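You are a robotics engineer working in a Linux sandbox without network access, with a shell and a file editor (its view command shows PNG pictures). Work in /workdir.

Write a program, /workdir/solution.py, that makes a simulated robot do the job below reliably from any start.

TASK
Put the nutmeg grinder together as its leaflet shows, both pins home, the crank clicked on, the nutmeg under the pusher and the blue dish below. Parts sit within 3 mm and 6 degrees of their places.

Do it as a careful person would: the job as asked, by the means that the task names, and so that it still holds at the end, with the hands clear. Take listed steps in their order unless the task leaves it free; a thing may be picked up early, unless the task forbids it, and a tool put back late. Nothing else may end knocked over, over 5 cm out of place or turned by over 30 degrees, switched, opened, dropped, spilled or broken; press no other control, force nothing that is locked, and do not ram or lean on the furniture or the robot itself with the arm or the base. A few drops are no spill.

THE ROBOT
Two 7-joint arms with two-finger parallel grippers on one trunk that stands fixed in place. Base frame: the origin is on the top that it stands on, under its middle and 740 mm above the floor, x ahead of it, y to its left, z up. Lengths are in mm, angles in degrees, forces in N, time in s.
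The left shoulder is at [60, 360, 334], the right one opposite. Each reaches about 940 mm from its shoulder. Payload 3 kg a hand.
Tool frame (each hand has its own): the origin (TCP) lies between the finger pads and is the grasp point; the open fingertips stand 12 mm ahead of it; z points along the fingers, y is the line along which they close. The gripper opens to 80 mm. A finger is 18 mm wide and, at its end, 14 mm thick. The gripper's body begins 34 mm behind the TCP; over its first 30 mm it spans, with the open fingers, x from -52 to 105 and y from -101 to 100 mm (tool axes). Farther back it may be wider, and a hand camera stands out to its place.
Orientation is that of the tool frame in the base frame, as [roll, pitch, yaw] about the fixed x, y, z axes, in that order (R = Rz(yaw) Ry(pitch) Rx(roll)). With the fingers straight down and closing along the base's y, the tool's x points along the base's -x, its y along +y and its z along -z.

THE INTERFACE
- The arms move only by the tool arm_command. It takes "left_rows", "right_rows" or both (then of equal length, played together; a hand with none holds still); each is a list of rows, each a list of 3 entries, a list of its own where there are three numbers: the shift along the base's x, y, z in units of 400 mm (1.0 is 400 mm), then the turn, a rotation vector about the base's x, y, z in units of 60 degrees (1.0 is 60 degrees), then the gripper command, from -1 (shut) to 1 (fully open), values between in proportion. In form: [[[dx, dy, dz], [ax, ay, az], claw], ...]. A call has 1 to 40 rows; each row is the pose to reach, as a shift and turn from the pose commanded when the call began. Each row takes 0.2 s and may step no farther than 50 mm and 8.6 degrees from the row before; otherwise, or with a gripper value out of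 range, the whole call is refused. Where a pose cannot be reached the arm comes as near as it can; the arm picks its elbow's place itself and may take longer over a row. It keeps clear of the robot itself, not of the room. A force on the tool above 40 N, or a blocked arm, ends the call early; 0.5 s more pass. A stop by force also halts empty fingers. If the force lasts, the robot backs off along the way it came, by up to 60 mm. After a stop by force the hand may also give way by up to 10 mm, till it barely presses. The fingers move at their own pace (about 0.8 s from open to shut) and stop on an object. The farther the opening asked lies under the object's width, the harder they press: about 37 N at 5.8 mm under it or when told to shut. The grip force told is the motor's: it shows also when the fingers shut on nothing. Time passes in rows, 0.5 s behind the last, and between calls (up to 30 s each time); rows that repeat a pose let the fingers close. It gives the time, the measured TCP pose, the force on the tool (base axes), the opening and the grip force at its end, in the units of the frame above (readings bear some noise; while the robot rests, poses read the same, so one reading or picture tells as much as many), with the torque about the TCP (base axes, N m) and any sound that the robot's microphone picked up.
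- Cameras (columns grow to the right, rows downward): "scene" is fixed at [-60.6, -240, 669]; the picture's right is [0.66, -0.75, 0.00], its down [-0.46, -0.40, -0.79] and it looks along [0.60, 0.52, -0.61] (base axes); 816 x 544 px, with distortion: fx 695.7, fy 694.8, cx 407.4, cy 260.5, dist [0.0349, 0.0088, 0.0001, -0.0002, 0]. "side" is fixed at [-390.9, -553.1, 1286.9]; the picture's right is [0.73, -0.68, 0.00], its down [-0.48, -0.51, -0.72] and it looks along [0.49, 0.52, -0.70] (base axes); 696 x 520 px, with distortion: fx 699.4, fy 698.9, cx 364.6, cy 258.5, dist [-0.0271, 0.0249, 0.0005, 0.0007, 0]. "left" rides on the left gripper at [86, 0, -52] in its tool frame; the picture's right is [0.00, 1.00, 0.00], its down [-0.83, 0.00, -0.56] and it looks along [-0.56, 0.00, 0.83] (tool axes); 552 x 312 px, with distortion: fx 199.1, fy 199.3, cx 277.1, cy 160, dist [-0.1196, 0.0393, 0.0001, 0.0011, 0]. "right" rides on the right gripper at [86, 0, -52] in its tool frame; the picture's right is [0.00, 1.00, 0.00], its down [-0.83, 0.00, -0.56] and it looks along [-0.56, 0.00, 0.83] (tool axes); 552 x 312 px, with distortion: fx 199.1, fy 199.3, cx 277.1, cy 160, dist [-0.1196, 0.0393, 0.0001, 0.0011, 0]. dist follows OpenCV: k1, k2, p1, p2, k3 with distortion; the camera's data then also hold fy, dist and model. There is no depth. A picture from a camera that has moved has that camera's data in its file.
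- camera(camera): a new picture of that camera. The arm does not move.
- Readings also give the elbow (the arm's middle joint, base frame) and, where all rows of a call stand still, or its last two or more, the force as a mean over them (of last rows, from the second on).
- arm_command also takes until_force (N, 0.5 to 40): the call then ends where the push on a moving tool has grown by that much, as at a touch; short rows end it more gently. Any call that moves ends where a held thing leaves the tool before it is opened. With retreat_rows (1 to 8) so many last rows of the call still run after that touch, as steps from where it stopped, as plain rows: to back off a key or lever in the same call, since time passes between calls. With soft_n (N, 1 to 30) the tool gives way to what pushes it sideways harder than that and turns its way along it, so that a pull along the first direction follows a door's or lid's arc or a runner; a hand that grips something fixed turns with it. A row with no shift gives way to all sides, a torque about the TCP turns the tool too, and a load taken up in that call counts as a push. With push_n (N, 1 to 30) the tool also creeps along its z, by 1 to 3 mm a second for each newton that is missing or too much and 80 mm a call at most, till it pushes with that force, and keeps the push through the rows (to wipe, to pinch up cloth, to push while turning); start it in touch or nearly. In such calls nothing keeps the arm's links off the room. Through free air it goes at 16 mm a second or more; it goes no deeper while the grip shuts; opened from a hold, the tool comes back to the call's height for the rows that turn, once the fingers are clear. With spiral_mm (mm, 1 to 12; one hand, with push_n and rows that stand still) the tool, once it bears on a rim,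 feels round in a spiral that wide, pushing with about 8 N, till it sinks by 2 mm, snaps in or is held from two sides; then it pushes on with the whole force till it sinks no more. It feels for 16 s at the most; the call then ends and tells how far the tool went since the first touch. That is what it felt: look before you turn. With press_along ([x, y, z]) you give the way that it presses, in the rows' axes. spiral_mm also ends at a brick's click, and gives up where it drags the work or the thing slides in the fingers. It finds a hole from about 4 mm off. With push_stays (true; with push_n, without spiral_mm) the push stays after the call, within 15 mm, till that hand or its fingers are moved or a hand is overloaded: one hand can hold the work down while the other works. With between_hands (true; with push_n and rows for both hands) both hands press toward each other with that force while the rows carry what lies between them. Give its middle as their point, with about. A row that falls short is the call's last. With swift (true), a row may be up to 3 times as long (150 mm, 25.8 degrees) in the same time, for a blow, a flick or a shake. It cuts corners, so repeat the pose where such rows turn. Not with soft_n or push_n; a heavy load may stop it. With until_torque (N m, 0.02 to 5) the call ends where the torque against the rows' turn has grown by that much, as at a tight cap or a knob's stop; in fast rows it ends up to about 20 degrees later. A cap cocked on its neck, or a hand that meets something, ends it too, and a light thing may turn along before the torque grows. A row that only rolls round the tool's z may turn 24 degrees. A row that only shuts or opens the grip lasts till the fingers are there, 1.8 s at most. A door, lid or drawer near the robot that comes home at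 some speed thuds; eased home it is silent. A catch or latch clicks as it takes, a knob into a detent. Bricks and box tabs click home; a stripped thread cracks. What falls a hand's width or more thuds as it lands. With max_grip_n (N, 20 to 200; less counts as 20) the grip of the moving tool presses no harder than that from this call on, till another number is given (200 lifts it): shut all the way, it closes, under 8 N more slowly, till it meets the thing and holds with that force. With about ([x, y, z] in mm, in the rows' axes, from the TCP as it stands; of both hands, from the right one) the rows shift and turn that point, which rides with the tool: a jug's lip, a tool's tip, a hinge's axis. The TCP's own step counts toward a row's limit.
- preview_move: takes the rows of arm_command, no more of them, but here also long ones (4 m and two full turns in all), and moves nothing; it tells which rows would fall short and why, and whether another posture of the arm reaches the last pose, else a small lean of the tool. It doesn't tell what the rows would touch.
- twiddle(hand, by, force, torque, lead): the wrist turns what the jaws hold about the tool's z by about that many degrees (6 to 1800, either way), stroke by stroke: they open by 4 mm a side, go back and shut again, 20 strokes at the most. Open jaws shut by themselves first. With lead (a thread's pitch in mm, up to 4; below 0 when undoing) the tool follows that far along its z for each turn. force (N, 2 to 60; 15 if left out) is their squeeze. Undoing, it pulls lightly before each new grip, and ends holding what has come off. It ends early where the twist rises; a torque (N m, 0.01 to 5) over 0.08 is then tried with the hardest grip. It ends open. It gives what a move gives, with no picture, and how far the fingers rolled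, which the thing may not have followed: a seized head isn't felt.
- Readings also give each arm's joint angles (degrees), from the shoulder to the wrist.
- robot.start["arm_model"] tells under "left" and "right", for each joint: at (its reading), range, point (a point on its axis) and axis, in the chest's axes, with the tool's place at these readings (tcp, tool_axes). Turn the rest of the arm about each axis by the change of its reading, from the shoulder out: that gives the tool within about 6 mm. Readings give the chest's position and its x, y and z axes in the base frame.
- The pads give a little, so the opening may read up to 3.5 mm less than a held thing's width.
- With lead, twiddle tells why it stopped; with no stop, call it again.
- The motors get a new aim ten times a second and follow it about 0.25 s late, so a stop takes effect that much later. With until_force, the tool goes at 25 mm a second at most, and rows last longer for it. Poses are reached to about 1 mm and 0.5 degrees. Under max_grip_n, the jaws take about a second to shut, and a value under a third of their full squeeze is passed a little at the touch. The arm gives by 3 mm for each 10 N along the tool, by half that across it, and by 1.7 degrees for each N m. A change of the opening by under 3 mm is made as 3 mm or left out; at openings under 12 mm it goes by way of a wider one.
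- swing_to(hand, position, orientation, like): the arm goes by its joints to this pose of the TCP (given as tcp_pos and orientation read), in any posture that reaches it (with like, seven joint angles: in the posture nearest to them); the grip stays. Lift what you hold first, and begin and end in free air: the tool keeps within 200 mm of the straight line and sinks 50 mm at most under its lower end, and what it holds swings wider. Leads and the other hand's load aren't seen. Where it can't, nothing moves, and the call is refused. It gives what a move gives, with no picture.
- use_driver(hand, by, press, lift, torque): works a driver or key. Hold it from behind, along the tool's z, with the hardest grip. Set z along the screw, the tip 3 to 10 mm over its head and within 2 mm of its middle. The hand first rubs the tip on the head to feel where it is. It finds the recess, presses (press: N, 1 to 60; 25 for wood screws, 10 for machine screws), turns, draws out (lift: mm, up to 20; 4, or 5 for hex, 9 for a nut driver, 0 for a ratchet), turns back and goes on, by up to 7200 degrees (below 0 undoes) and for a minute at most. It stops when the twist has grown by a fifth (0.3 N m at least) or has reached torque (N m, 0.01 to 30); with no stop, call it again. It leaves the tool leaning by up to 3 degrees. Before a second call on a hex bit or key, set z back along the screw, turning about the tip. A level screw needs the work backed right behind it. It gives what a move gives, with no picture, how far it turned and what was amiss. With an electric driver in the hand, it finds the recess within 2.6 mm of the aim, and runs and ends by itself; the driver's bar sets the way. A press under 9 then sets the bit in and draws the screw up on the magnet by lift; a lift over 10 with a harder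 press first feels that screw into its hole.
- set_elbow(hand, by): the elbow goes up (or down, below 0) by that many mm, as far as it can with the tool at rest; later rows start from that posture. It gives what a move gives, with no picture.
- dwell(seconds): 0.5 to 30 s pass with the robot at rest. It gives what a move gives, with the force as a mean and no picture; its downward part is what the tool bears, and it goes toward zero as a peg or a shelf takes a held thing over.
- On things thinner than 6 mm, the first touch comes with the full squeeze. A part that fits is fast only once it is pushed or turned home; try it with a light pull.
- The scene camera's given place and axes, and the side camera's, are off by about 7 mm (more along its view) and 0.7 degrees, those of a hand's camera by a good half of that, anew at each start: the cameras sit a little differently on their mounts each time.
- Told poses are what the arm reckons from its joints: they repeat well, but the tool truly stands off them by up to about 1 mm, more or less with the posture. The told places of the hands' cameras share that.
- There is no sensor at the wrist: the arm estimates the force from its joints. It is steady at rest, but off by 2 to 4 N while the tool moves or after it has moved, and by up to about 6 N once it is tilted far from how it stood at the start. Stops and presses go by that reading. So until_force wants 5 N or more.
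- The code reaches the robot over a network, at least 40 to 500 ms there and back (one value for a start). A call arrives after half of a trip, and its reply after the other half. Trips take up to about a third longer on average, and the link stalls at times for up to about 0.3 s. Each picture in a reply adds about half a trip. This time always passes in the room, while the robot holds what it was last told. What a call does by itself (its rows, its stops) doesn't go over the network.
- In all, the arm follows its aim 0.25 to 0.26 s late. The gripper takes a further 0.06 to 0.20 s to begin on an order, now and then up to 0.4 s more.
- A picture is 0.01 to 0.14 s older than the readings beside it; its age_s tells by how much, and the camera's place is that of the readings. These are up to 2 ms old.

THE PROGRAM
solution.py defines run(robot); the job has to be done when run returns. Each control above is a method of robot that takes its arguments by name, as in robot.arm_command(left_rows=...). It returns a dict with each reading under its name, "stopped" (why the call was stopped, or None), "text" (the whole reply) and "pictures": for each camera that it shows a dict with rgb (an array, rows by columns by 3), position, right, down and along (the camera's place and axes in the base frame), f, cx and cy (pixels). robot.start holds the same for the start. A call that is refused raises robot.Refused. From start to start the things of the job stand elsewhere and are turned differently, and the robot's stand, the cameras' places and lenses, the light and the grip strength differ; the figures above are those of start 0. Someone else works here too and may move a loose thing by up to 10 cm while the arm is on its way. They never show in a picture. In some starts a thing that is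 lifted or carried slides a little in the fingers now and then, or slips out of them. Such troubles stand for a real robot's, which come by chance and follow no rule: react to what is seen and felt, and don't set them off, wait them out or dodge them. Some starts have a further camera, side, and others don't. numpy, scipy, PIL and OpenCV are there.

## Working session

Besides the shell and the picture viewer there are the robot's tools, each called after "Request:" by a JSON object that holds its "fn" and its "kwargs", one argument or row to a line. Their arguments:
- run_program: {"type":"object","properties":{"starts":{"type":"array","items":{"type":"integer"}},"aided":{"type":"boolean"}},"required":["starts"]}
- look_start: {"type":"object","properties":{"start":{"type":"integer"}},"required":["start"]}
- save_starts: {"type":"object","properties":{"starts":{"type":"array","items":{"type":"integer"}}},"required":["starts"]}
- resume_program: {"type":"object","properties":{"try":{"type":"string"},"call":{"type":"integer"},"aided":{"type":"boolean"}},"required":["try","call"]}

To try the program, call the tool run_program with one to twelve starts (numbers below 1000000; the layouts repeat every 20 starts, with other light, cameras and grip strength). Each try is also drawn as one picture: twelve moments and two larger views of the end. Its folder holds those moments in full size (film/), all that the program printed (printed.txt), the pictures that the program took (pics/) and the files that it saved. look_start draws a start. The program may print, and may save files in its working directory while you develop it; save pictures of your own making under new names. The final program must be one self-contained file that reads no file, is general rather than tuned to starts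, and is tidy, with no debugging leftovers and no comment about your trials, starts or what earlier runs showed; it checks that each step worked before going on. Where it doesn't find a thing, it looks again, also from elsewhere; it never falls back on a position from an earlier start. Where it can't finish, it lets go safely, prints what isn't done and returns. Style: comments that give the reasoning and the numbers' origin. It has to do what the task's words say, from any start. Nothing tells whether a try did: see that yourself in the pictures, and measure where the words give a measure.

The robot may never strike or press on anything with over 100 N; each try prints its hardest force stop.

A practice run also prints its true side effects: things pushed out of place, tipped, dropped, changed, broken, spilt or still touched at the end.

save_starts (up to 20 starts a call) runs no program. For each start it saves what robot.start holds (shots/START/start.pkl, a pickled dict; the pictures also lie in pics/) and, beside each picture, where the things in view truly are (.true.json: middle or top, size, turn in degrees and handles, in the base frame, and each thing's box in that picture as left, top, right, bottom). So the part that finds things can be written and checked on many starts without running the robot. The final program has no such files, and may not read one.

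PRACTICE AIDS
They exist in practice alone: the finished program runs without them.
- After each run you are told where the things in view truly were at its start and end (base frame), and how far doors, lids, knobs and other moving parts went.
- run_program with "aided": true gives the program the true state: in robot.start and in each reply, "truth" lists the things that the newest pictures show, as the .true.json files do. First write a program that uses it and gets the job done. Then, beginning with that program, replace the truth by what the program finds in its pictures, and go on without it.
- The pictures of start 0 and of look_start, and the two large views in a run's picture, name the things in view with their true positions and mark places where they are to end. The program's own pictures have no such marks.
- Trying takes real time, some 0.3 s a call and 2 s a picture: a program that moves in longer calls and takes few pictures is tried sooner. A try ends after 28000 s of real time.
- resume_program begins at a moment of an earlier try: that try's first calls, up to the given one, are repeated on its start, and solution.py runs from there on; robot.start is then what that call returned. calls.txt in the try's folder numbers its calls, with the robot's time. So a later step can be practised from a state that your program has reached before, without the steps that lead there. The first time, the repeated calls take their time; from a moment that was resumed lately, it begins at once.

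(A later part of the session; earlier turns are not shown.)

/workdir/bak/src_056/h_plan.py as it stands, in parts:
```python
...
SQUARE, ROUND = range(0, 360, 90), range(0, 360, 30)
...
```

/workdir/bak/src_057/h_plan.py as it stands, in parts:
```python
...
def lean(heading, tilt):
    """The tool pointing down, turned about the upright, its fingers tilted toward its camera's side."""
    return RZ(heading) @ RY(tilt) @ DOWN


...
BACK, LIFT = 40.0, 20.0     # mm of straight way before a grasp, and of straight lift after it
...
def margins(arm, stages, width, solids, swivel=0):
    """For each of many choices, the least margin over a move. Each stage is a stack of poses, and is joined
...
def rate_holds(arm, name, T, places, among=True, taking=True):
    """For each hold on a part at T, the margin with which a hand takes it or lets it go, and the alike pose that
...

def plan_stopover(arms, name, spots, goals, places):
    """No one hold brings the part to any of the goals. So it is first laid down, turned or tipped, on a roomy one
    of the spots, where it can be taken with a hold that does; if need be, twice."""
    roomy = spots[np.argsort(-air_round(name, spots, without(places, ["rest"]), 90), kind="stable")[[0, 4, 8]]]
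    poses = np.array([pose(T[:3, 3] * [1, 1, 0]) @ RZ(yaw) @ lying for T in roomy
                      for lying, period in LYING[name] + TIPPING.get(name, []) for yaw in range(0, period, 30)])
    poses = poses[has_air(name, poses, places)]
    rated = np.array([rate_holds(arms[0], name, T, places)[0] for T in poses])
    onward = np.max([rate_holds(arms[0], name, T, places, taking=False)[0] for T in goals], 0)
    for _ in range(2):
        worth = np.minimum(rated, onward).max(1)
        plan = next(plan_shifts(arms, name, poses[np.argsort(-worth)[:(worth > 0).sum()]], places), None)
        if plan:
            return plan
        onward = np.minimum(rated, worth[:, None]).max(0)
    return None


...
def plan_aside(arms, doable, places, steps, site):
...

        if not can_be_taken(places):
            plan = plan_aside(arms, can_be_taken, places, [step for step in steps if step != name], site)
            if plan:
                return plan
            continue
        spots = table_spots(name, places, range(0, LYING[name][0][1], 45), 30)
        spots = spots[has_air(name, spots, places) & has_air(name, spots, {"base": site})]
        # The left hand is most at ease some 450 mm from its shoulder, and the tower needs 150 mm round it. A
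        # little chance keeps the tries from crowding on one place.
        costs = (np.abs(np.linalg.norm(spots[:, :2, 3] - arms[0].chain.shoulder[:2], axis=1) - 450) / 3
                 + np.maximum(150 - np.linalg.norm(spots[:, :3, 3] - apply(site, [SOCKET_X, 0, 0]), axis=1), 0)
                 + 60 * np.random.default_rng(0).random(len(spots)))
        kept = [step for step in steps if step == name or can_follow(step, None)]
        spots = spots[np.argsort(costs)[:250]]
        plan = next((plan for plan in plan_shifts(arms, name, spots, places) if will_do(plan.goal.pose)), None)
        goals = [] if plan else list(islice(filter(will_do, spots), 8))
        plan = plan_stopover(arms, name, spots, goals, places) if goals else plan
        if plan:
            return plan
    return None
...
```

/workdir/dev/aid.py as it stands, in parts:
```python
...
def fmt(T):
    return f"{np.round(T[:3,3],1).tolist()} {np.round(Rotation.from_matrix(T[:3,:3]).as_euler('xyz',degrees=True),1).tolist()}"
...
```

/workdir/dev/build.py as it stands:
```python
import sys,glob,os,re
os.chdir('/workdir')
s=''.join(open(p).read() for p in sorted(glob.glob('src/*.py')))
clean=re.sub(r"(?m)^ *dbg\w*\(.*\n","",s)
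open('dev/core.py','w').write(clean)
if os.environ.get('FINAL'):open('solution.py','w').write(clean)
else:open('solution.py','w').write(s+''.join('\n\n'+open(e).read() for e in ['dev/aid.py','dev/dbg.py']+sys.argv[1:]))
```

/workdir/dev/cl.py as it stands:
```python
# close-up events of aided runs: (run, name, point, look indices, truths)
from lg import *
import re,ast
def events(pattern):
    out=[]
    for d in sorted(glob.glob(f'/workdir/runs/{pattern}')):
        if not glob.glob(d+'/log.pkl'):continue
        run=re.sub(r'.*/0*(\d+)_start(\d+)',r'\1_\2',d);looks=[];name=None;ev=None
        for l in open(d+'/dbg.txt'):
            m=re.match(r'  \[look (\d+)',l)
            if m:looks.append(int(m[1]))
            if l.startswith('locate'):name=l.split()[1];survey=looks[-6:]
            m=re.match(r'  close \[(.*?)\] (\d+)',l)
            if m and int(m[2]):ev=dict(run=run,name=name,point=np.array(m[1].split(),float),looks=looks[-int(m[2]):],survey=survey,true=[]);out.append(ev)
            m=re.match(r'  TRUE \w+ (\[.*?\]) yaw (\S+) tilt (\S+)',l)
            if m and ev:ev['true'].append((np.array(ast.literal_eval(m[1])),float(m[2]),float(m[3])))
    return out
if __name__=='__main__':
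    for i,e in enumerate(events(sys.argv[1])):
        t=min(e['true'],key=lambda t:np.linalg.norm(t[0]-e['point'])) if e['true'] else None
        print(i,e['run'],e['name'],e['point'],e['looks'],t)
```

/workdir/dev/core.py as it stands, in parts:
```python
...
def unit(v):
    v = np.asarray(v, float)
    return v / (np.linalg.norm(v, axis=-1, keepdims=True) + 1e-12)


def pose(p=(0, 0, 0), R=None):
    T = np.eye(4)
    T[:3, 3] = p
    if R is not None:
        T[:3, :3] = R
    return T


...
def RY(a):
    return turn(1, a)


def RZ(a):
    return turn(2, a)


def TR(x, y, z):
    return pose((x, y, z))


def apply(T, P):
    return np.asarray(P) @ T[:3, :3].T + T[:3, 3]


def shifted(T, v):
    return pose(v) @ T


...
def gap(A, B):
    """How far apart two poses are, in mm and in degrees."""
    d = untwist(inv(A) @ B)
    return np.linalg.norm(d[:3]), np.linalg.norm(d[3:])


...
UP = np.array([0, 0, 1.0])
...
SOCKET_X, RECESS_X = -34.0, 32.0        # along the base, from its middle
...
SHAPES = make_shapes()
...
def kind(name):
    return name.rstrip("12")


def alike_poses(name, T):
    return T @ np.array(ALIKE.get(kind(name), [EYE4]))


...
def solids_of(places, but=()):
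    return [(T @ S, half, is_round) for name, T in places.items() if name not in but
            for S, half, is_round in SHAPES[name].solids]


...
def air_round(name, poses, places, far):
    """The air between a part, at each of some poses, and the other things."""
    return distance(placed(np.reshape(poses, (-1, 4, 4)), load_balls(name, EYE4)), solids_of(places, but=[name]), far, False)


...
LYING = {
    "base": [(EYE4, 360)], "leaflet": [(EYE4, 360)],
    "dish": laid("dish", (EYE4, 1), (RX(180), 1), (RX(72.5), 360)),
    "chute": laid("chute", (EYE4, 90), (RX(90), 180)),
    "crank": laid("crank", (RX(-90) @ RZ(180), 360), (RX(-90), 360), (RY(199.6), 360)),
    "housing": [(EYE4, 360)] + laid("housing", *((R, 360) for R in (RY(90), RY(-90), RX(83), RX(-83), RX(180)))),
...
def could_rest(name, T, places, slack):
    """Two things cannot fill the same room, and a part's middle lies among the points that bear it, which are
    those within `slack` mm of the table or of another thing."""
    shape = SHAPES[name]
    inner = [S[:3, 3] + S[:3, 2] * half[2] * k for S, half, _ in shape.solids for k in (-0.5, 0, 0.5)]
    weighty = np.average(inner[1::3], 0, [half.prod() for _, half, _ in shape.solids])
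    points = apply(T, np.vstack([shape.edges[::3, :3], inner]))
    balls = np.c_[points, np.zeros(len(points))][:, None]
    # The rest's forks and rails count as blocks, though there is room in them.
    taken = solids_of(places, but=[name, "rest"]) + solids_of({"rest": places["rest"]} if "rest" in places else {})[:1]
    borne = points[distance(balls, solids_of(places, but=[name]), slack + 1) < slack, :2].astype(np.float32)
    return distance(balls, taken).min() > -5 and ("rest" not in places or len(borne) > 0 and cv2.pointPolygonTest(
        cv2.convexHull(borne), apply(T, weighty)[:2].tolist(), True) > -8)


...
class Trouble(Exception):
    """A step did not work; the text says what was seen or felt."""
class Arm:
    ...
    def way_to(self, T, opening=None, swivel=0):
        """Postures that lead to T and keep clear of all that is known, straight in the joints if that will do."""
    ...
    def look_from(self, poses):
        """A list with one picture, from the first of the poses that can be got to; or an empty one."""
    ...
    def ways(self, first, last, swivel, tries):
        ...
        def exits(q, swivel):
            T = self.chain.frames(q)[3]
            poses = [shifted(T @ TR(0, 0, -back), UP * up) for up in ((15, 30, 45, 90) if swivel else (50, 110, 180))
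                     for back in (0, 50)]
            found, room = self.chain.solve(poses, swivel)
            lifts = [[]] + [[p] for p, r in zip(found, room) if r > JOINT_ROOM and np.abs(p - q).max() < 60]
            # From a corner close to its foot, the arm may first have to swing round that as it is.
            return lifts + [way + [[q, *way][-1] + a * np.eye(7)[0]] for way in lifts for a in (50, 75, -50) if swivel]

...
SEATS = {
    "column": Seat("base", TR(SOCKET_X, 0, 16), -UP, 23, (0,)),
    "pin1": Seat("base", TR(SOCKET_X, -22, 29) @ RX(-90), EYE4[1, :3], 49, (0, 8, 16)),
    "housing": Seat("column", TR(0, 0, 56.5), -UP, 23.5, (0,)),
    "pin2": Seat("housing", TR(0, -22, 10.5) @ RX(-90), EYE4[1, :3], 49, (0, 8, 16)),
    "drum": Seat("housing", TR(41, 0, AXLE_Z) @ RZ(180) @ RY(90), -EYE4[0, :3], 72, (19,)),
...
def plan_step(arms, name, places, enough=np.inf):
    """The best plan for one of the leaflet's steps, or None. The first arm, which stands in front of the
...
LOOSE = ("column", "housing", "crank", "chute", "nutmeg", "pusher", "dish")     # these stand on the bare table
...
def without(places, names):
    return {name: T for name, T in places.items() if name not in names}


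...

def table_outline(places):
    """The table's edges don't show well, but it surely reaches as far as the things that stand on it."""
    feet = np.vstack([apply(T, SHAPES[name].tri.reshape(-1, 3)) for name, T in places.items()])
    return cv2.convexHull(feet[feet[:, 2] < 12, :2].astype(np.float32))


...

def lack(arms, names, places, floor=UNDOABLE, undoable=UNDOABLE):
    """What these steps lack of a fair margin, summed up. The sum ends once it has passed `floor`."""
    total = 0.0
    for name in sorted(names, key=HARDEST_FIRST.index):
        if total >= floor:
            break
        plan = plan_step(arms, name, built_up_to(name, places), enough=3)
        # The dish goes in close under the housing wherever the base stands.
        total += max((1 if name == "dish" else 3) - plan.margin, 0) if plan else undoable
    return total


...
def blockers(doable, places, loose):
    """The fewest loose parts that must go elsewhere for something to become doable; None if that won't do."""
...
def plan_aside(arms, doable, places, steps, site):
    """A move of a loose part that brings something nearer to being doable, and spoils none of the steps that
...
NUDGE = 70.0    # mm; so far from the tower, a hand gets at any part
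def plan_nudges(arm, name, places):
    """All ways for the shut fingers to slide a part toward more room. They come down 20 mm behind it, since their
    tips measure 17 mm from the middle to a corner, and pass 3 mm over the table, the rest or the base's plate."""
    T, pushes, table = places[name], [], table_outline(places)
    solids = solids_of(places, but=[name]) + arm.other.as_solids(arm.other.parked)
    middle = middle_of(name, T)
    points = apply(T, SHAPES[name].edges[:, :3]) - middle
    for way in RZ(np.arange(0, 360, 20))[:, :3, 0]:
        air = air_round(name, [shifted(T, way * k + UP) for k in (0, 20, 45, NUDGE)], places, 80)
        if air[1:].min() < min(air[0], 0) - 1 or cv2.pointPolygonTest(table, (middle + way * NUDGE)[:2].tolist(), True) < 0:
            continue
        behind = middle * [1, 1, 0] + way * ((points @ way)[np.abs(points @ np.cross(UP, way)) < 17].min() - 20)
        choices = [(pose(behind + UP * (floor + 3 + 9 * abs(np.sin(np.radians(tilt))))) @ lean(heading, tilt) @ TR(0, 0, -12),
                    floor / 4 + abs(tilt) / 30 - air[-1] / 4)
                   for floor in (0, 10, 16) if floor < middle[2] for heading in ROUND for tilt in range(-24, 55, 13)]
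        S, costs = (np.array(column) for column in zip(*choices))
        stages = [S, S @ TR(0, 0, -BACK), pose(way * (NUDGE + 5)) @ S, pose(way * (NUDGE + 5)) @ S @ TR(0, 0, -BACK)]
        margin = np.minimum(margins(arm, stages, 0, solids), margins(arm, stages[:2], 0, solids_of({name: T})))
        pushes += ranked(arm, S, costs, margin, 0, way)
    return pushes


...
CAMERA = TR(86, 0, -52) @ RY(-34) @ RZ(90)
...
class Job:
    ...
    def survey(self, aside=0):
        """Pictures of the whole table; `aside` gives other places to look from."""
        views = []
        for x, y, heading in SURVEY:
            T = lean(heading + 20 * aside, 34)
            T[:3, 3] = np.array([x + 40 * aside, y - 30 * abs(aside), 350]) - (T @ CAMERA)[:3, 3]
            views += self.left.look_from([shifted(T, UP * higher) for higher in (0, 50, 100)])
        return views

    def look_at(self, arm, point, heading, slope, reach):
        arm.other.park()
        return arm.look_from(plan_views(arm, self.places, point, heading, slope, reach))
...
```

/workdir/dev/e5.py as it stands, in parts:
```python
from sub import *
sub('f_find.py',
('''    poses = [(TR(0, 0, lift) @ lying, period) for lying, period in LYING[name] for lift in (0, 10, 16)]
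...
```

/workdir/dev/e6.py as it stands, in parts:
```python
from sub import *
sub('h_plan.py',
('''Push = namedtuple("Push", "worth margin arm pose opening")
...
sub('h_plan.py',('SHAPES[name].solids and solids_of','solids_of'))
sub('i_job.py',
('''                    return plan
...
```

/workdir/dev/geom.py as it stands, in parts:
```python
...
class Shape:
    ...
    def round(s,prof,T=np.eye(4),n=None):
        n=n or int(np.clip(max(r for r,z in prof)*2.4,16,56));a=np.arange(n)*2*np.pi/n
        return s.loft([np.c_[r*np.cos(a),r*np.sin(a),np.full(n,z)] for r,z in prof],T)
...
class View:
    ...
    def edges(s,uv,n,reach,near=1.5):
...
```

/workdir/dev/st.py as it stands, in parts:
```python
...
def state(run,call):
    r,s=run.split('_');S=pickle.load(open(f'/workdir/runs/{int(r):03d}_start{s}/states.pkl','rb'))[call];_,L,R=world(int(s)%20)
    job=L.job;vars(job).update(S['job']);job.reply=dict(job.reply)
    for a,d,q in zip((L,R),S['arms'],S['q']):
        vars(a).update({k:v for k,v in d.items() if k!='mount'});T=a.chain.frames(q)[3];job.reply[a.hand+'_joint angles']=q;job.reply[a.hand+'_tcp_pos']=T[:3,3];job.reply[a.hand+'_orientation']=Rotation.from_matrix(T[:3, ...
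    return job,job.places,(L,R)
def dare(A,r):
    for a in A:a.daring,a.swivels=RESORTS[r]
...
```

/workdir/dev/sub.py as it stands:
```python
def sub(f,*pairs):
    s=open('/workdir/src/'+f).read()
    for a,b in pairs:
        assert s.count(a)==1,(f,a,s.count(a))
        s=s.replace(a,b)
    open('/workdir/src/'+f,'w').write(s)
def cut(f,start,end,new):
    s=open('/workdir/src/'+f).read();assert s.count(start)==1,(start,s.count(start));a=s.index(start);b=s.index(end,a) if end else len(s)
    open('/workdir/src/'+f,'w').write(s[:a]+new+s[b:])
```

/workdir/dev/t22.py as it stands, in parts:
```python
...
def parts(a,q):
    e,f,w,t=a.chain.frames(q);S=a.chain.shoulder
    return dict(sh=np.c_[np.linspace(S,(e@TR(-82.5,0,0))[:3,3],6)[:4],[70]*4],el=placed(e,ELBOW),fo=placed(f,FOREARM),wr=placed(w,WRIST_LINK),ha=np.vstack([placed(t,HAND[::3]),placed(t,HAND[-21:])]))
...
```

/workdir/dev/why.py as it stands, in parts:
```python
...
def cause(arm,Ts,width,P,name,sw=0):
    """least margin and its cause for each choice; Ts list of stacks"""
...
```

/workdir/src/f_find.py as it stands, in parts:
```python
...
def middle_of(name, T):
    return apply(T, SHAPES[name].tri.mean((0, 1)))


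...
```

View /workdir/pics/a.png

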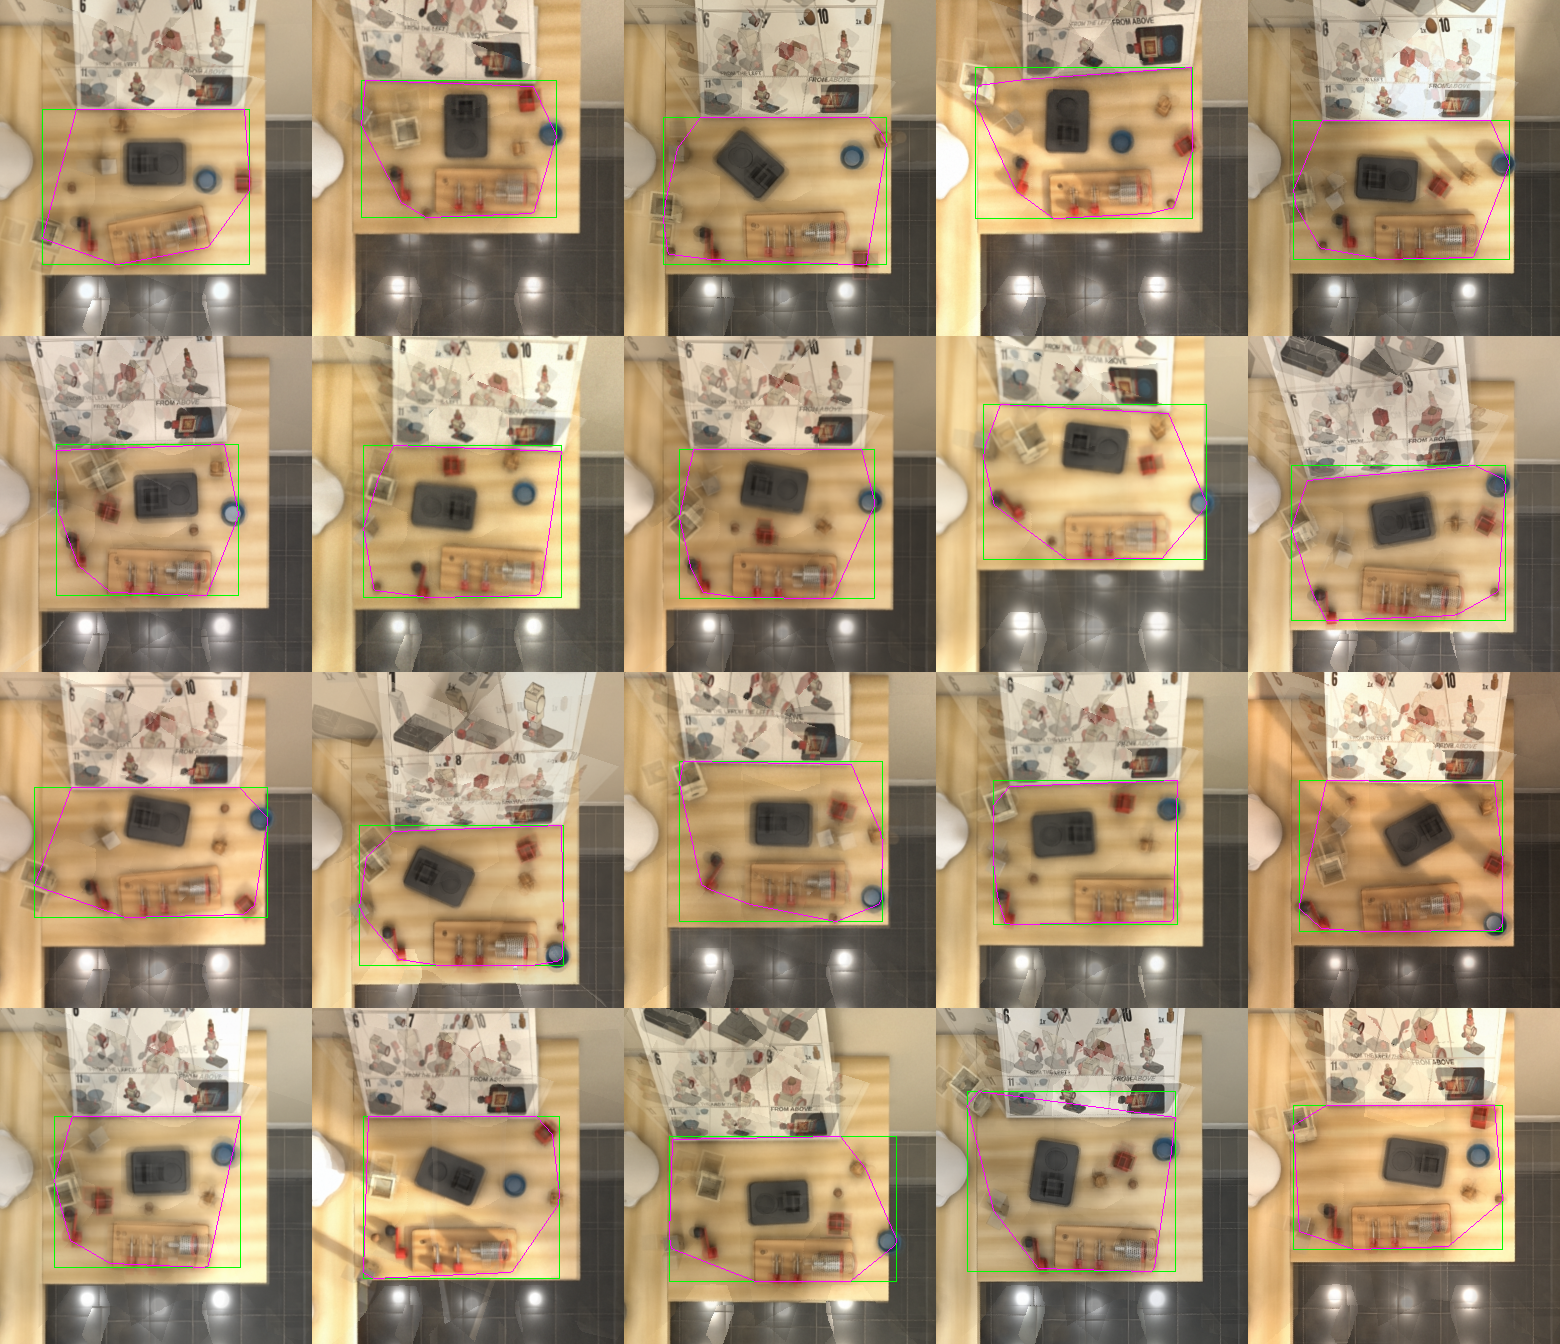

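```bash
cd /workdir/dev; export OMP_NUM_THREADS=1 OPENBLAS_NUM_THREADS=1; cat > e7.py <<'EOF'
from sub import *
cut('h_plan.py','def table_outline','def lack','''def table_corner(places):
    """The x and y to which the table surely reaches on its two open sides, ahead and to the right. Its edges run
    along the base's axes, and lie beyond the feet of the rest and the leaflet and the middles of the parts."""
    P = np.vstack([apply(T, SHAPES[name].tri.reshape(-1, 3) if name in ("rest", "leaflet") else np.zeros((1, 3)))
                   for name, T in places.items() if name in ("rest", "leaflet", *LOOSE)])
    return P[P[:, 2] < 12, 0].max(), P[P[:, 2] < 12, 1].min()


def table_spots(name, places, yaws, step, lying=None):
    """Poses of a part all over the table before the leaflet, on a grid through its present place."""
    (x, y), (far, near) = np.round(places[name][:2, 3]) % step, table_corner(places)
    inset = {"base": 60, "drum": 45, "crank": 40, "pin": 35, "nutmeg": 60}.get(kind(name), 25)    # a nutmeg may roll
    lying = LYING[name][0][0] if lying is None else lying
    return np.array([TR(i, j, 0) @ RZ(yaw) @ lying for i in np.arange(x, far - inset, step) if i > 190
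                     for j in np.arange(y, places["leaflet"][1, 3], step) if j > near + inset for yaw in yaws])


''')
sub('h_plan.py',('''    T, pushes, table = places[name], [], table_outline(places)
''','''    T, pushes, (far, near) = places[name], [], table_corner(places)
'''),
('''        if air[1:].min() < min(air[0], 0) - 1 or cv2.pointPolygonTest(table, (middle + way * NUDGE)[:2].tolist(), True) < 0:
''','''        x, y, _ = middle + way * NUDGE
        if air[1:].min() < min(air[0], 0) - 1 or x > far - 25 or y < near + 25:
'''))
sub('f_find.py',('(RY(199.6), 360))','(RY(199.6), 360), (RY(-22.6), 360))'))
EOF
python3 e7.py; cd ..; python3 dev/build.py; cd dev; cat > t59.py <<'EOF'
from st import *
import core
from scipy.spatial import ConvexHull
for n in ('housing','crank','pin1','drum','pusher','dish'):
    sh=SHAPES[n];V=np.unique(sh.tri.reshape(-1,3).round(2),axis=0);tri=sh.tri;vol=np.einsum('ij,ij->i',tri[:,0],np.cross(tri[:,1],tri[:,2]));c=(tri.sum(1)/4*vol[:,None]).sum(0)/vol.sum()
    rng=np.random.default_rng(0);res=[]
    for u in unit(rng.normal(size=(300,3))):
        h=lambda u:-((V-c)@u).min();s=.05
        while s>2e-3:
            U=unit(u+s*unit(rng.normal(size=(24,3))));H=-((V-c)@U.T).min(0)
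            if H.min()<h(u)-1e-4:u=U[H.argmin()]
            else:s*=.7
        res.append(u)
    ups=np.vstack([alike_poses(n,l)[:,2,:3] for l,_ in LYING[n]]);a=np.degrees(np.arccos((np.array(res)@ups.T).max(1).clip(-1,1)))
    print(n,c.round(1),'uncovered',(a>8).mean().round(2),[r.round(2).tolist() for r,x in zip(res,a) if x>8][:8])
job,P,A=state('58_6',265);dare(A,0);name='housing';steps=[n for n in SEATS if n not in job.built];pl=lambda P:plan_step(A,name,P)
_s=core.plan_stopover
def s2(arms,name,spots,goals,places):
    print('stopover',len(spots),len(goals),spots[np.argsort(-air_round(name, spots, without(places, ["rest"]), 90), kind="stable")[[0, 4, 8]]][:,:2,3]);return _s(arms,name,spots,goals,places)
core.plan_stopover=s2
t=time.time();print(blockers(pl,P,steps));p=plan_aside(A,pl,P,steps,P['base']);print(p and (p.arm.hand,fmt(p.goal.pose)),time.time()-t)
EOF
python3 t59.py
```

```text
housing [-1.5  0.  45.8] uncovered 0.0 []
crank [29.7 -0.  -1.6] uncovered 0.63 [[0.12, -0.9, 0.43], [-0.34, 0.0, -0.94], [0.25, -0.66, 0.71], [-0.34, -0.0, -0.94], [-0.34, -0.0, -0.94], [0.36, 0.28, 0.89], [0.34, -0.35, 0.87], [0.34, -0.34, 0.87]]
pin1 [-0.  -0.  -5.5] uncovered 0.0 []
drum [-0.  -0.  41.1] uncovered 0.46 [[0.2, -0.98, -0.04], [0.33, 0.94, -0.04], [-0.98, -0.2, -0.04], [-0.98, -0.19, -0.04], [-0.19, 0.98, -0.04], [-0.95, 0.32, -0.04], [-0.32, -0.95, -0.04], [0.75, 0.65, -0.04]]
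pusher [-0. -0. 25.] uncovered 0.01 [[-0.0, -0.0, -1.0], [0.0, -0.0, -1.0], [-0.0, -0.0, -1.0]]
dish [-0.   0.   9.5] uncovered 0.23 [[0.31, 0.9, 0.3], [-0.94, -0.19, 0.3], [0.72, 0.63, 0.3], [-0.9, 0.31, 0.3], [0.72, 0.63, 0.3], [-0.19, 0.94, 0.3], [-0.94, 0.19, 0.3], [0.63, 0.72, 0.3]]
['housing']
stopover 250 8 [[221. 297.]
 [191. 267.]
 [191. 357.]]
None 12.458990812301636
```

```bash
cd /workdir/dev; export OMP_NUM_THREADS=1 OPENBLAS_NUM_THREADS=1; cat > e8.py <<'EOF'
from sub import *
sub('f_find.py',('(RY(199.6), 360)','(RY(160.4), 360)'))
sub('h_plan.py',
('''    roomy = spots[np.argsort(-air_round(name, spots, without(places, ["rest"]), 90), kind="stable")[[0, 4, 8]]]
    poses = np.array([pose(T[:3, 3] * [1, 1, 0]) @ RZ(yaw) @ lying for T in roomy
''','''    roomy = []
    for T in spots[np.argsort(unease(arms, spots) - air_round(name, spots, without(places, ["rest"]), 90))]:
        if len(roomy) < 4 and all(gap(T, other)[0] > 80 for other in roomy):
            roomy.append(T)
    poses = np.array([pose(T[:3, 3] * [1, 1, 0]) @ RZ(yaw) @ lying for T in roomy
'''),
('''def plan_stopover(''','''def unease(arms, spots):
    """The left hand is most at ease some 450 mm from its shoulder."""
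    return np.abs(np.linalg.norm(spots[:, :2, 3] - arms[0].chain.shoulder[:2], axis=1) - 450) / 3


def plan_stopover('''),
('''        # The left hand is most at ease some 450 mm from its shoulder, and the tower needs 150 mm round it. A
        # little chance keeps the tries from crowding on one place.
        costs = (np.abs(np.linalg.norm(spots[:, :2, 3] - arms[0].chain.shoulder[:2], axis=1) - 450) / 3
                 + np.maximum(150 - np.linalg.norm(spots[:, :3, 3] - apply(site, [SOCKET_X, 0, 0]), axis=1), 0)
''','''        # The tower needs 150 mm round it. A little chance keeps the tries from crowding on one place.
        costs = (unease(arms, spots) + np.maximum(150 - np.linalg.norm(spots[:, :3, 3] - apply(site, [SOCKET_X, 0, 0]), axis=1), 0)
'''))
EOF
python3 e8.py; cd ..; python3 dev/build.py; cd dev; cat > t60.py <<'EOF'
from st import *
def nud(A,name,P,top=6):
    T=P[name];middle=middle_of(name,T);points=apply(T,SHAPES[name].edges[:,:3])-middle
    for b in range(0,360,30):
        way=RZ(b)[:3,0];air=air_round(name,[shifted(T,way*k+UP) for k in(0,20,45,70)],P,80);o=[]
        behind=middle*[1,1,0]+way*((points@way)[np.abs(points@np.cross(UP,way))<17].min()-20)
        ch=[(h,t) for h in ROUND for t in range(-24,70,13)];S=np.array([pose(behind+UP*(3+9*abs(np.sin(np.radians(t)))))@lean(h,t)@TR(0,0,-12) for h,t in ch])
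        for a in A:
            c=cause(a,[S,S@TR(0,0,-BACK),pose(way*75)@S],0,P,name);c2=margins(a,[S],0,solids_of({name:T}));k=max(range(len(c)),key=lambda k:min(c[k][0],c2[k]));o.append(f'{a.hand} {ch[k]} {c[k][0]:.0f} {c[k][1]} own {c2[k]:.0f}')
        Q={**P,name:shifted(T,way*70)};print(b,air.round(),behind[:2].round(),o,'end',[int((rate_holds(a,name,Q[name],Q)[0]>0).sum()) for a in A])
job,P,A=state(sys.argv[1],int(sys.argv[2]));dare(A,0);nud(A,sys.argv[3],P)
EOF
python3 t60.py 58_4 477 crank; python3 t60.py 58_1 225 housing; sed -i '/^for n in/,/^    print(n,c/d' t59.py; sed -i "s/^    print('stopover'.*;return/    print('stopover',len(spots),len(goals));return/" t59.py; python3 t59.py
```

```text
0 [49. 29.  4. -7.] [156. 309.] ['left (270, 54) -12 H-ped own -12', 'right (300, 67) -23 H-pin1 own -19'] end [1, 0]
30 [49. 32. 11. -2.] [171. 276.] ['left (270, 41) 0 q4 own 0', 'right (270, 28) -6 H-ped own -6'] end [0, 0]
60 [49. 40. 29. 19.] [204. 267.] ['left (270, 54) -5 H-base own -3', 'right (0, 2) -12 H-ped own -11'] end [0, 0]
90 [49. 50. 52. 54.] [228. 275.] ['left (210, -11) -13 H-housing own 0', 'right (150, -11) -15 H-drum own 8'] end [0, 0]
120 [49. 60. 74. 68.] [252. 267.] ['left (270, 54) -14 H-ped own -3', 'right (300, 54) -14 H-housing own -3'] end [0, 0]
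150 [49. 67. 80. 80.] [276. 282.] ['left (270, 54) -9 H-ped own -3', 'right (270, 41) -17 H-ped own 0'] end [0, 0]
180 [49. 69. 80. 80.] [287. 309.] ['left (270, 54) -4 H-pin1 own -3', 'right (270, 41) -16 H-pin2 own 4'] end [0, 0]
210 [49. 65. 80. 80.] [277. 337.] ['left (210, 15) -24 qx own -24', 'right (150, 2) -26 H-housing own 8'] end [0, 1]
240 [49. 57. 69. 72.] [252. 350.] ['left (60, 41) -17 H-leaflet own 6', 'right (0, 2) -17 H-ped own -5'] end [0, 7]
270 [49. 47. 46. 49.] [228. 340.] ['left (120, -11) -14 H-drum own -1', 'right (120, -11) -15 L-other own 1'] end [4, 31]
300 [49. 38. 24. 14.] [210. 340.] ['left (150, -11) -22 H-housing own -3', 'right (150, -11) -23 L-other own 5'] end [2, 21]
330 [49. 31.  8. -2.] [172. 342.] ['left (300, 54) -22 H-pin2 own -20', 'right (300, 54) -22 H-pin2 own -20'] end [2, 4]
0 [ 8.  6. -5. -7.] [220. 512.] ['left (90, 2) -7 q4 own -5', 'right (0, -24) -101 noIK own -101'] end [0, 0]
30 [  8.  -2. -11. -21.] [223. 478.] ['left (90, -24) -7 H-ped own -4', 'right (0, -24) -101 noIK own -101'] end [0, 0]
60 [  8.  -7. -23. -39.] [254. 463.] ['left (90, -11) -4 qx own -4', 'right (0, -24) -101 noIK own -101'] end [0, 0]
90 [  8.  -9. -26. -45.] [282. 466.] ['left (270, 41) -7 H-base own 5', 'right (0, -24) -101 noIK own -101'] end [0, 0]
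120 [  8.  -7. -22. -38.] [310. 463.] ['left (270, 54) -17 H-column own -3', 'right (0, -24) -101 noIK own -101'] end [0, 0]
150 [  8.  -1. -10. -18.] [351. 472.] ['left (240, 54) -17 F-base own -0', 'right (0, -24) -101 noIK own -101'] end [0, 0]
180 [ 8.  8.  9. 10.] [358. 512.] ['left (90, 2) -5 qx own -4', 'right (0, -24) -101 noIK own -101'] end [0, 0]
210 [ 8. 18. 31. 44.] [350. 551.] ['left (240, 67) -29 H-base own -10', 'right (0, -24) -101 noIK own -101'] end [0, 0]
240 [ 8. 25. 46. 58.] [311. 563.] ['left (240, 54) -51 F-leaflet own -25', 'right (0, -24) -101 noIK own -101'] end [3, 0]
270 [ 8. 25. 24. 23.] [282. 560.] ['left (240, 54) -40 F-leaflet own -28', 'right (0, -24) -101 noIK own -101'] end [1, 0]
300 [ 8. 15.  2. -5.] [253. 562.] ['left (270, 41) -36 F-leaflet own -1', 'right (0, -24) -101 noIK own -101'] end [2, 0]
330 [ 8.  8. -5. -9.] [224. 545.] ['left (90, -24) -13 H-column own -13', 'right (0, -24) -101 noIK own -101'] end [5, 0]
['housing']
stopover 250 8
('right', '[641.0, 265.0, 92.4] [180.0, 0.0, -90.0]') 13.144054174423218
```

```bash
cd /workdir/dev; export OMP_NUM_THREADS=1 OPENBLAS_NUM_THREADS=1; cat > e9.py <<'EOF'
from sub import *
sub('g_arm.py',
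('''for a in (50, 75, -50) if swivel]''','''for a in (50, 75, -50) if swivel or tries > 200]'''))
sub('f_find.py',
('''    points = apply(T, np.vstack([shape.edges[::3, :3], inner]))''','''    points = apply(T, np.vstack([shape.edges[::3, :3]] + inner * (name != "dish")))'''),
('''    # The rest's forks and rails count as blocks, though there is room in them.
    taken = solids_of(places, but=[name, "rest"])''','''    # The dish and the rest's forks and rails count as blocks, though there is room in them.
    taken = solids_of(places, but=[name, "rest", "dish"])'''))
sub('i_job.py',
('''            views += self.left.look_from([shifted(T, UP * higher) for higher in (0, 50, 100)])
        return views
''','''            views += self.left.look_from([shifted(T, UP * higher) for higher in (0, 50, 100)])
        if not views:
            raise Trouble("the left arm finds no way to look at the table")
        return views
'''))
EOF
python3 e9.py; cd ..; python3 dev/build.py; cd dev; cat > t61.py <<'EOF'
from st import *
import core
for call,T in((240,pose([517,506,106.],Rotation.from_euler('xyz',[180,-70,90],degrees=True).as_matrix())),(246,None)):
    job,P,A=state('58_3',call);a=A[0]
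    if T is None:T=lean(-20,34);T[:3,3]=np.array([250,170,350])-(T@CAMERA)[:3,3]
    t=time.time();w=a.way_to(T,80);print(a.load,fmt(a.T),None if w is None else w[::8].round(),time.time()-t)
EOF
python3 t61.py; grep -n "no way" -B6 ../runs/058_start3/dbg.txt | head -30 | cut -c1-160; python3 cl.py 058_start2 | grep "pusher\|dish" | head -8
```

```text
housing [163.8, 603.9, 48.6] [179.9, 20.0, 127.9] None 2.292120933532715
None [160.6, 613.3, 66.4] [-179.8, 20.1, 120.0] [[ -71.    1.    0.  167.   32.   30. -159.]
 [ -71.   -1.    0.  167.   36.   35. -139.]
 [ -71.   -3.    0.  167.   39.   39. -119.]
 [ -70.   -4.    0.  168.   43.   44.  -99.]
 [ -70.   -6.    0.  168.   46.   49.  -79.]
 [ -70.   -8.    0.  168.   50.   54.  -59.]
 [ -70.  -10.    0.  168.   54.   59.  -39.]
 [ -69.  -11.    0.  168.   57.   63.  -19.]
 [ -69.  -13.    0.  168.   61.   68.    1.]
 [ -69.  -15.    0.  168.   64.   73.   21.]
 [ -68.  -17.    0.  168.   68.   78.   41.]
 [ -68.  -18.    0.  168.   72.   82.   60.]
 [ -58.  -20.    0.  169.   68.   81.   65.]
 [ -38.  -23.    0.  169.   59.   75.   55.]
 [ -18.  -25.    0.  170.   49.   68.   45.]
 [   2.  -27.    0.  171.   39.   61.   35.]
 [  22.  -30.    0.  171.   30.   55.   25.]
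 [  39.  -31.    0.  170.   20.   51.   16.]
 [  37.  -21.    0.  155.   13.   71.   14.]] 1.7455296516418457
201-  load housing [-0.1  0.3  0.1 -0.2 -0.  -0. ] 0.6 191 44.8
202-     truth-mine [ 1.2 -2.5  0.2] truth in tool [-38.9  -0.5  16.4]
203-  [look 50 call 240 t 410]
204-  stayed 0.91 178 
205-  load housing [-0.2  0.4 -0.  -0.1  0.1 -0. ] 0.56 184 44.8
206-     truth-mine [ 1.5 -2.1  0.4] truth in tool [-38.9   0.1  16.2]
207:   no way left 39.3 [ 7.7 29.4] [ -68.    5.   -0.  168.   45.   25. -164.] [  3.  23.  -0. 135. -79.  72. -24.] [ -37.    6.  -30.  167.   50.   27. -168.]
208-TROUBLE housing the left arm finds no clear way 240
209-  down [210.8, 527.6, 28.9] [-63.8, -89.8, 3.6] [-0.9 -3.4  2.2]
210-  [look 51 call 246 t 422]
211-  stands [ 1.   0.7 -0.  -0.  -0.  -0.6] 0.61
212:   no way left 33.5 [ 4.3 40. ] [ -71.    1.   -0.  167.   32.   29. -161.] [ 30. -11.  -0. 141.  17.  81.  23.] [ -37.    1.  -34.  167.   33.   30. -162.]
213:   no way left 37.3 [ 4.3 40. ] [ -71.    1.   -0.  167.   32.   29. -161.] [ 30. -14.  -0. 137.  16.  88.  25.] [ -37.    1.  -34.  167.   33.   30. -162.]
214:   no way left 42.3 [ 4.3 40. ] [ -71.    1.   -0.  167.   32.   29. -161.] [ 29. -17.  -0. 132.  16.  96.  26.] [ -37.    1.  -34.  167.   33.   30. -162.]
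215:   no way left 67.8 [ 4.3 40. ] [ -71.    1.   -0.  167.   32.   29. -161.] [ 39.  17.  -0. 106. -17.  87. -26.] [ -37.    1.  -34.  167.   33.   30. -162.]
216:   no way left 67.5 [ 4.3 40. ] [ -71.    1.   -0.  167.   32.   29. -161.] [ 39.  14.  -0. 103. -17.  94. -27.] [ -37.    1.  -34.  167.   33.   30. -162.]
217:   no way left 62.6 [ 4.3 40. ] [ -71.    1.   -0.  167.   32.   29. -161.] [ 40.  12.  -0.  98. -17. 100. -29.] [ -37.    1.  -34.  167.   33.   30. -162.]
218:   no way left 33.8 [ 4.3 40. ] [ -71.    1.   -0.  167.   32.   29. -161.] [ 27.  10.  -0. 122. -49.  39. -86.] [ -37.    1.  -34.  167.   33.   30. -162.]
219:   no way left 38.3 [ 4.3 40. ] [ -71.    1.   -0.  167.   32.   29. -161.] [ 28.   6.  -0. 120. -44.  43. -92.] [ -37.    1.  -34.  167.   33.   30. -162.]
220:   no way left 43.3 [ 4.3 40. ] [ -71.    1.   -0.  167.   32.   29. -161.] [ 29.   3.  -0. 117. -40.  48. -97.] [ -37.    1.  -34.  167.   33.   30. -162.]
221:   no way left 10.9 [ 4.3 40. ] [ -71.    1.   -0.  167.   32.   29. -161.] [   3.    1.   -0.  138.  -54.   16. -108.] [ -37.    1.  -34.  167.   33.   30.
222:   no way left 15.9 [ 4.3 40. ] [ -71.    1.   -0.  167.   32.   29. -161.] [   5.   -5.   -0.  138.  -42.   21. -119.] [ -37.    1.  -34.  167.   33.   30.
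223:   no way left 21.9 [ 4.3 40. ] [ -71.    1.   -0.  167.   32.   29. -161.] [   6.  -10.   -0.  135.  -33.   27. -127.] [ -37.    1.  -34.  167.   33.   30.
224:   no way left 35.2 [ 4.3 40. ] [ -71.    1.   -0.  167.   32.   29. -161.] [ 23.  -7.  -0. 139. -34.  67. -48.] [ -37.    1.  -34.  167.   33.   30. -162.]
225:   no way left 38.3 [ 4.3 40. ] [ -71.    1.   -0.  167.   32.   29. -161.] [ 24. -11.  -0. 136. -32.  73. -52.] [ -37.    1.  -34.  167.   33.   30. -162.]
226:   no way left 42.5 [ 4.3 40. ] [ -71.    1.   -0.  167.   32.   29. -161.] [ 24. -14.  -0. 131. -31.  80. -55.] [ -37.    1.  -34.  167.   33.   30. -162.]
227:   no way left 24.0 [ 4.3 40. ] [ -71.    1.   -0.  167.   32.   29. -161.] [ -3. -21.  -0. 150.   9.  84.  13.] [ -37.    1.  -34.  167.   33.   30. -162.]
228:   no way left 28.4 [ 4.3 40. ] [ -71.    1.   -0.  167.   32.   29. -161.] [ -4. -25.  -0. 146.   9.  92.  14.] [ -37.    1.  -34.  167.   33.   30. -162.]
229:   no way left 33.8 [ 4.3 40. ] [ -71.    1.   -0.  167.   32.   29. -161.] [ -4. -27.  -0. 140.   9. 100.  15.] [ -37.    1.  -34.  167.   33.   30. -162.]
3 58_2 dish [619. 365.  12.] [135, 136, 137] (array([618., 364.,  12.]), -169.0, 0.0)
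4 58_2 pusher [629. 372.  47.] [138, 139, 140] (array([609., 357.,  31.]), -60.0, 76.0)
5 58_2 pusher [599. 342.  47.] [141, 142, 143] (array([609., 357.,  31.]), -60.0, 76.0)
6 58_2 pusher [690. 638.  47.] [144, 145, 146] (array([609., 357.,  31.]), -60.0, 76.0)
7 58_2 pusher [265.  65.  47.] [147, 148, 149] (array([609., 357.,  31.]), -60.0, 76.0)
8 58_2 dish [619. 365.  12.] [156, 157, 158] (array([618., 364.,  12.]), -169.0, 0.0)
9 58_2 pusher [629. 372.  47.] [159, 160, 161] (array([609., 357.,  31.]), -60.0, 76.0)
10 58_2 pusher [626. 337.  15.] [162, 163, 164] (array([609., 357.,  31.]), -60.0, 76.0)
```

```bash
cd /workdir; ls; ls dev src bak; wc -l src/*.py
```

```text
bak
dev
pics
runs
shots
solution.py
src
start0
bak:
final_054.py
src_042
src_046
src_051
src_056
src_057

dev:
aid.py
armarm.pkl
build.py
c_kin_swivel.py.txt
cal20.pkl
cl.py
core.py
d.sh
dbg.py
dimfit.py
drop.py
ds.py
e.py
e1.py
e2.py
e3.py
e4.py
e5.py
e6.py
e7.py
e8.py
e9.py
exp1.py
exp2.py
exp3.py
exp4.py
exp5.py
exp6.py
expjob.py
fit15.pkl
geom.py
lg.py
lib0.py
mkstate.py
models0.py
o1.txt
o2.txt
off.py
p3.py
p5.py
plot.py
postures.txt
prof.out
rect.py
res.py
rp.py
sheet.py
show.py
show2.py
sites.pkl
st.py
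state.py
sub.py
sv.py
t1.py
t10.py
t11.py
t12.py
t13.py
t14.py
t15.py
t16.py
t17.py
t18.py
t19.py
t2.py
t20.py
t21.py
t22.py
t23.py
t24.py
t25.py
t26.py
t27.py
t28.py
t29.py
t3.py
t30.py
t31.py
t32.py
t33.py
t34.py
t35.py
t36.py
t37.py
t38.py
t39.py
t4.py
t40.py
t41.py
t42.py
t43.py
t44.py
t45.py
t5.py
t50.py
t51.py
t52.py
t53.py
t54.py
t55.py
t56.py
t57.py
t58.py
t59.py
t6.py
t60.py
t61.py
t7.py
t8.py
t9.py
why.py
zoom.py

src:
a_geom.py
b_parts.py
c_kin.py
d_space.py
e_vision.py
f_find.py
g_arm.py
h_plan.py
i_job.py
   102 src/a_geom.py
   158 src/b_parts.py
    84 src/c_kin.py
    83 src/d_space.py
   217 src/e_vision.py
   269 src/f_find.py
   294 src/g_arm.py
   508 src/h_plan.py
   722 src/i_job.py
  2437 total
```

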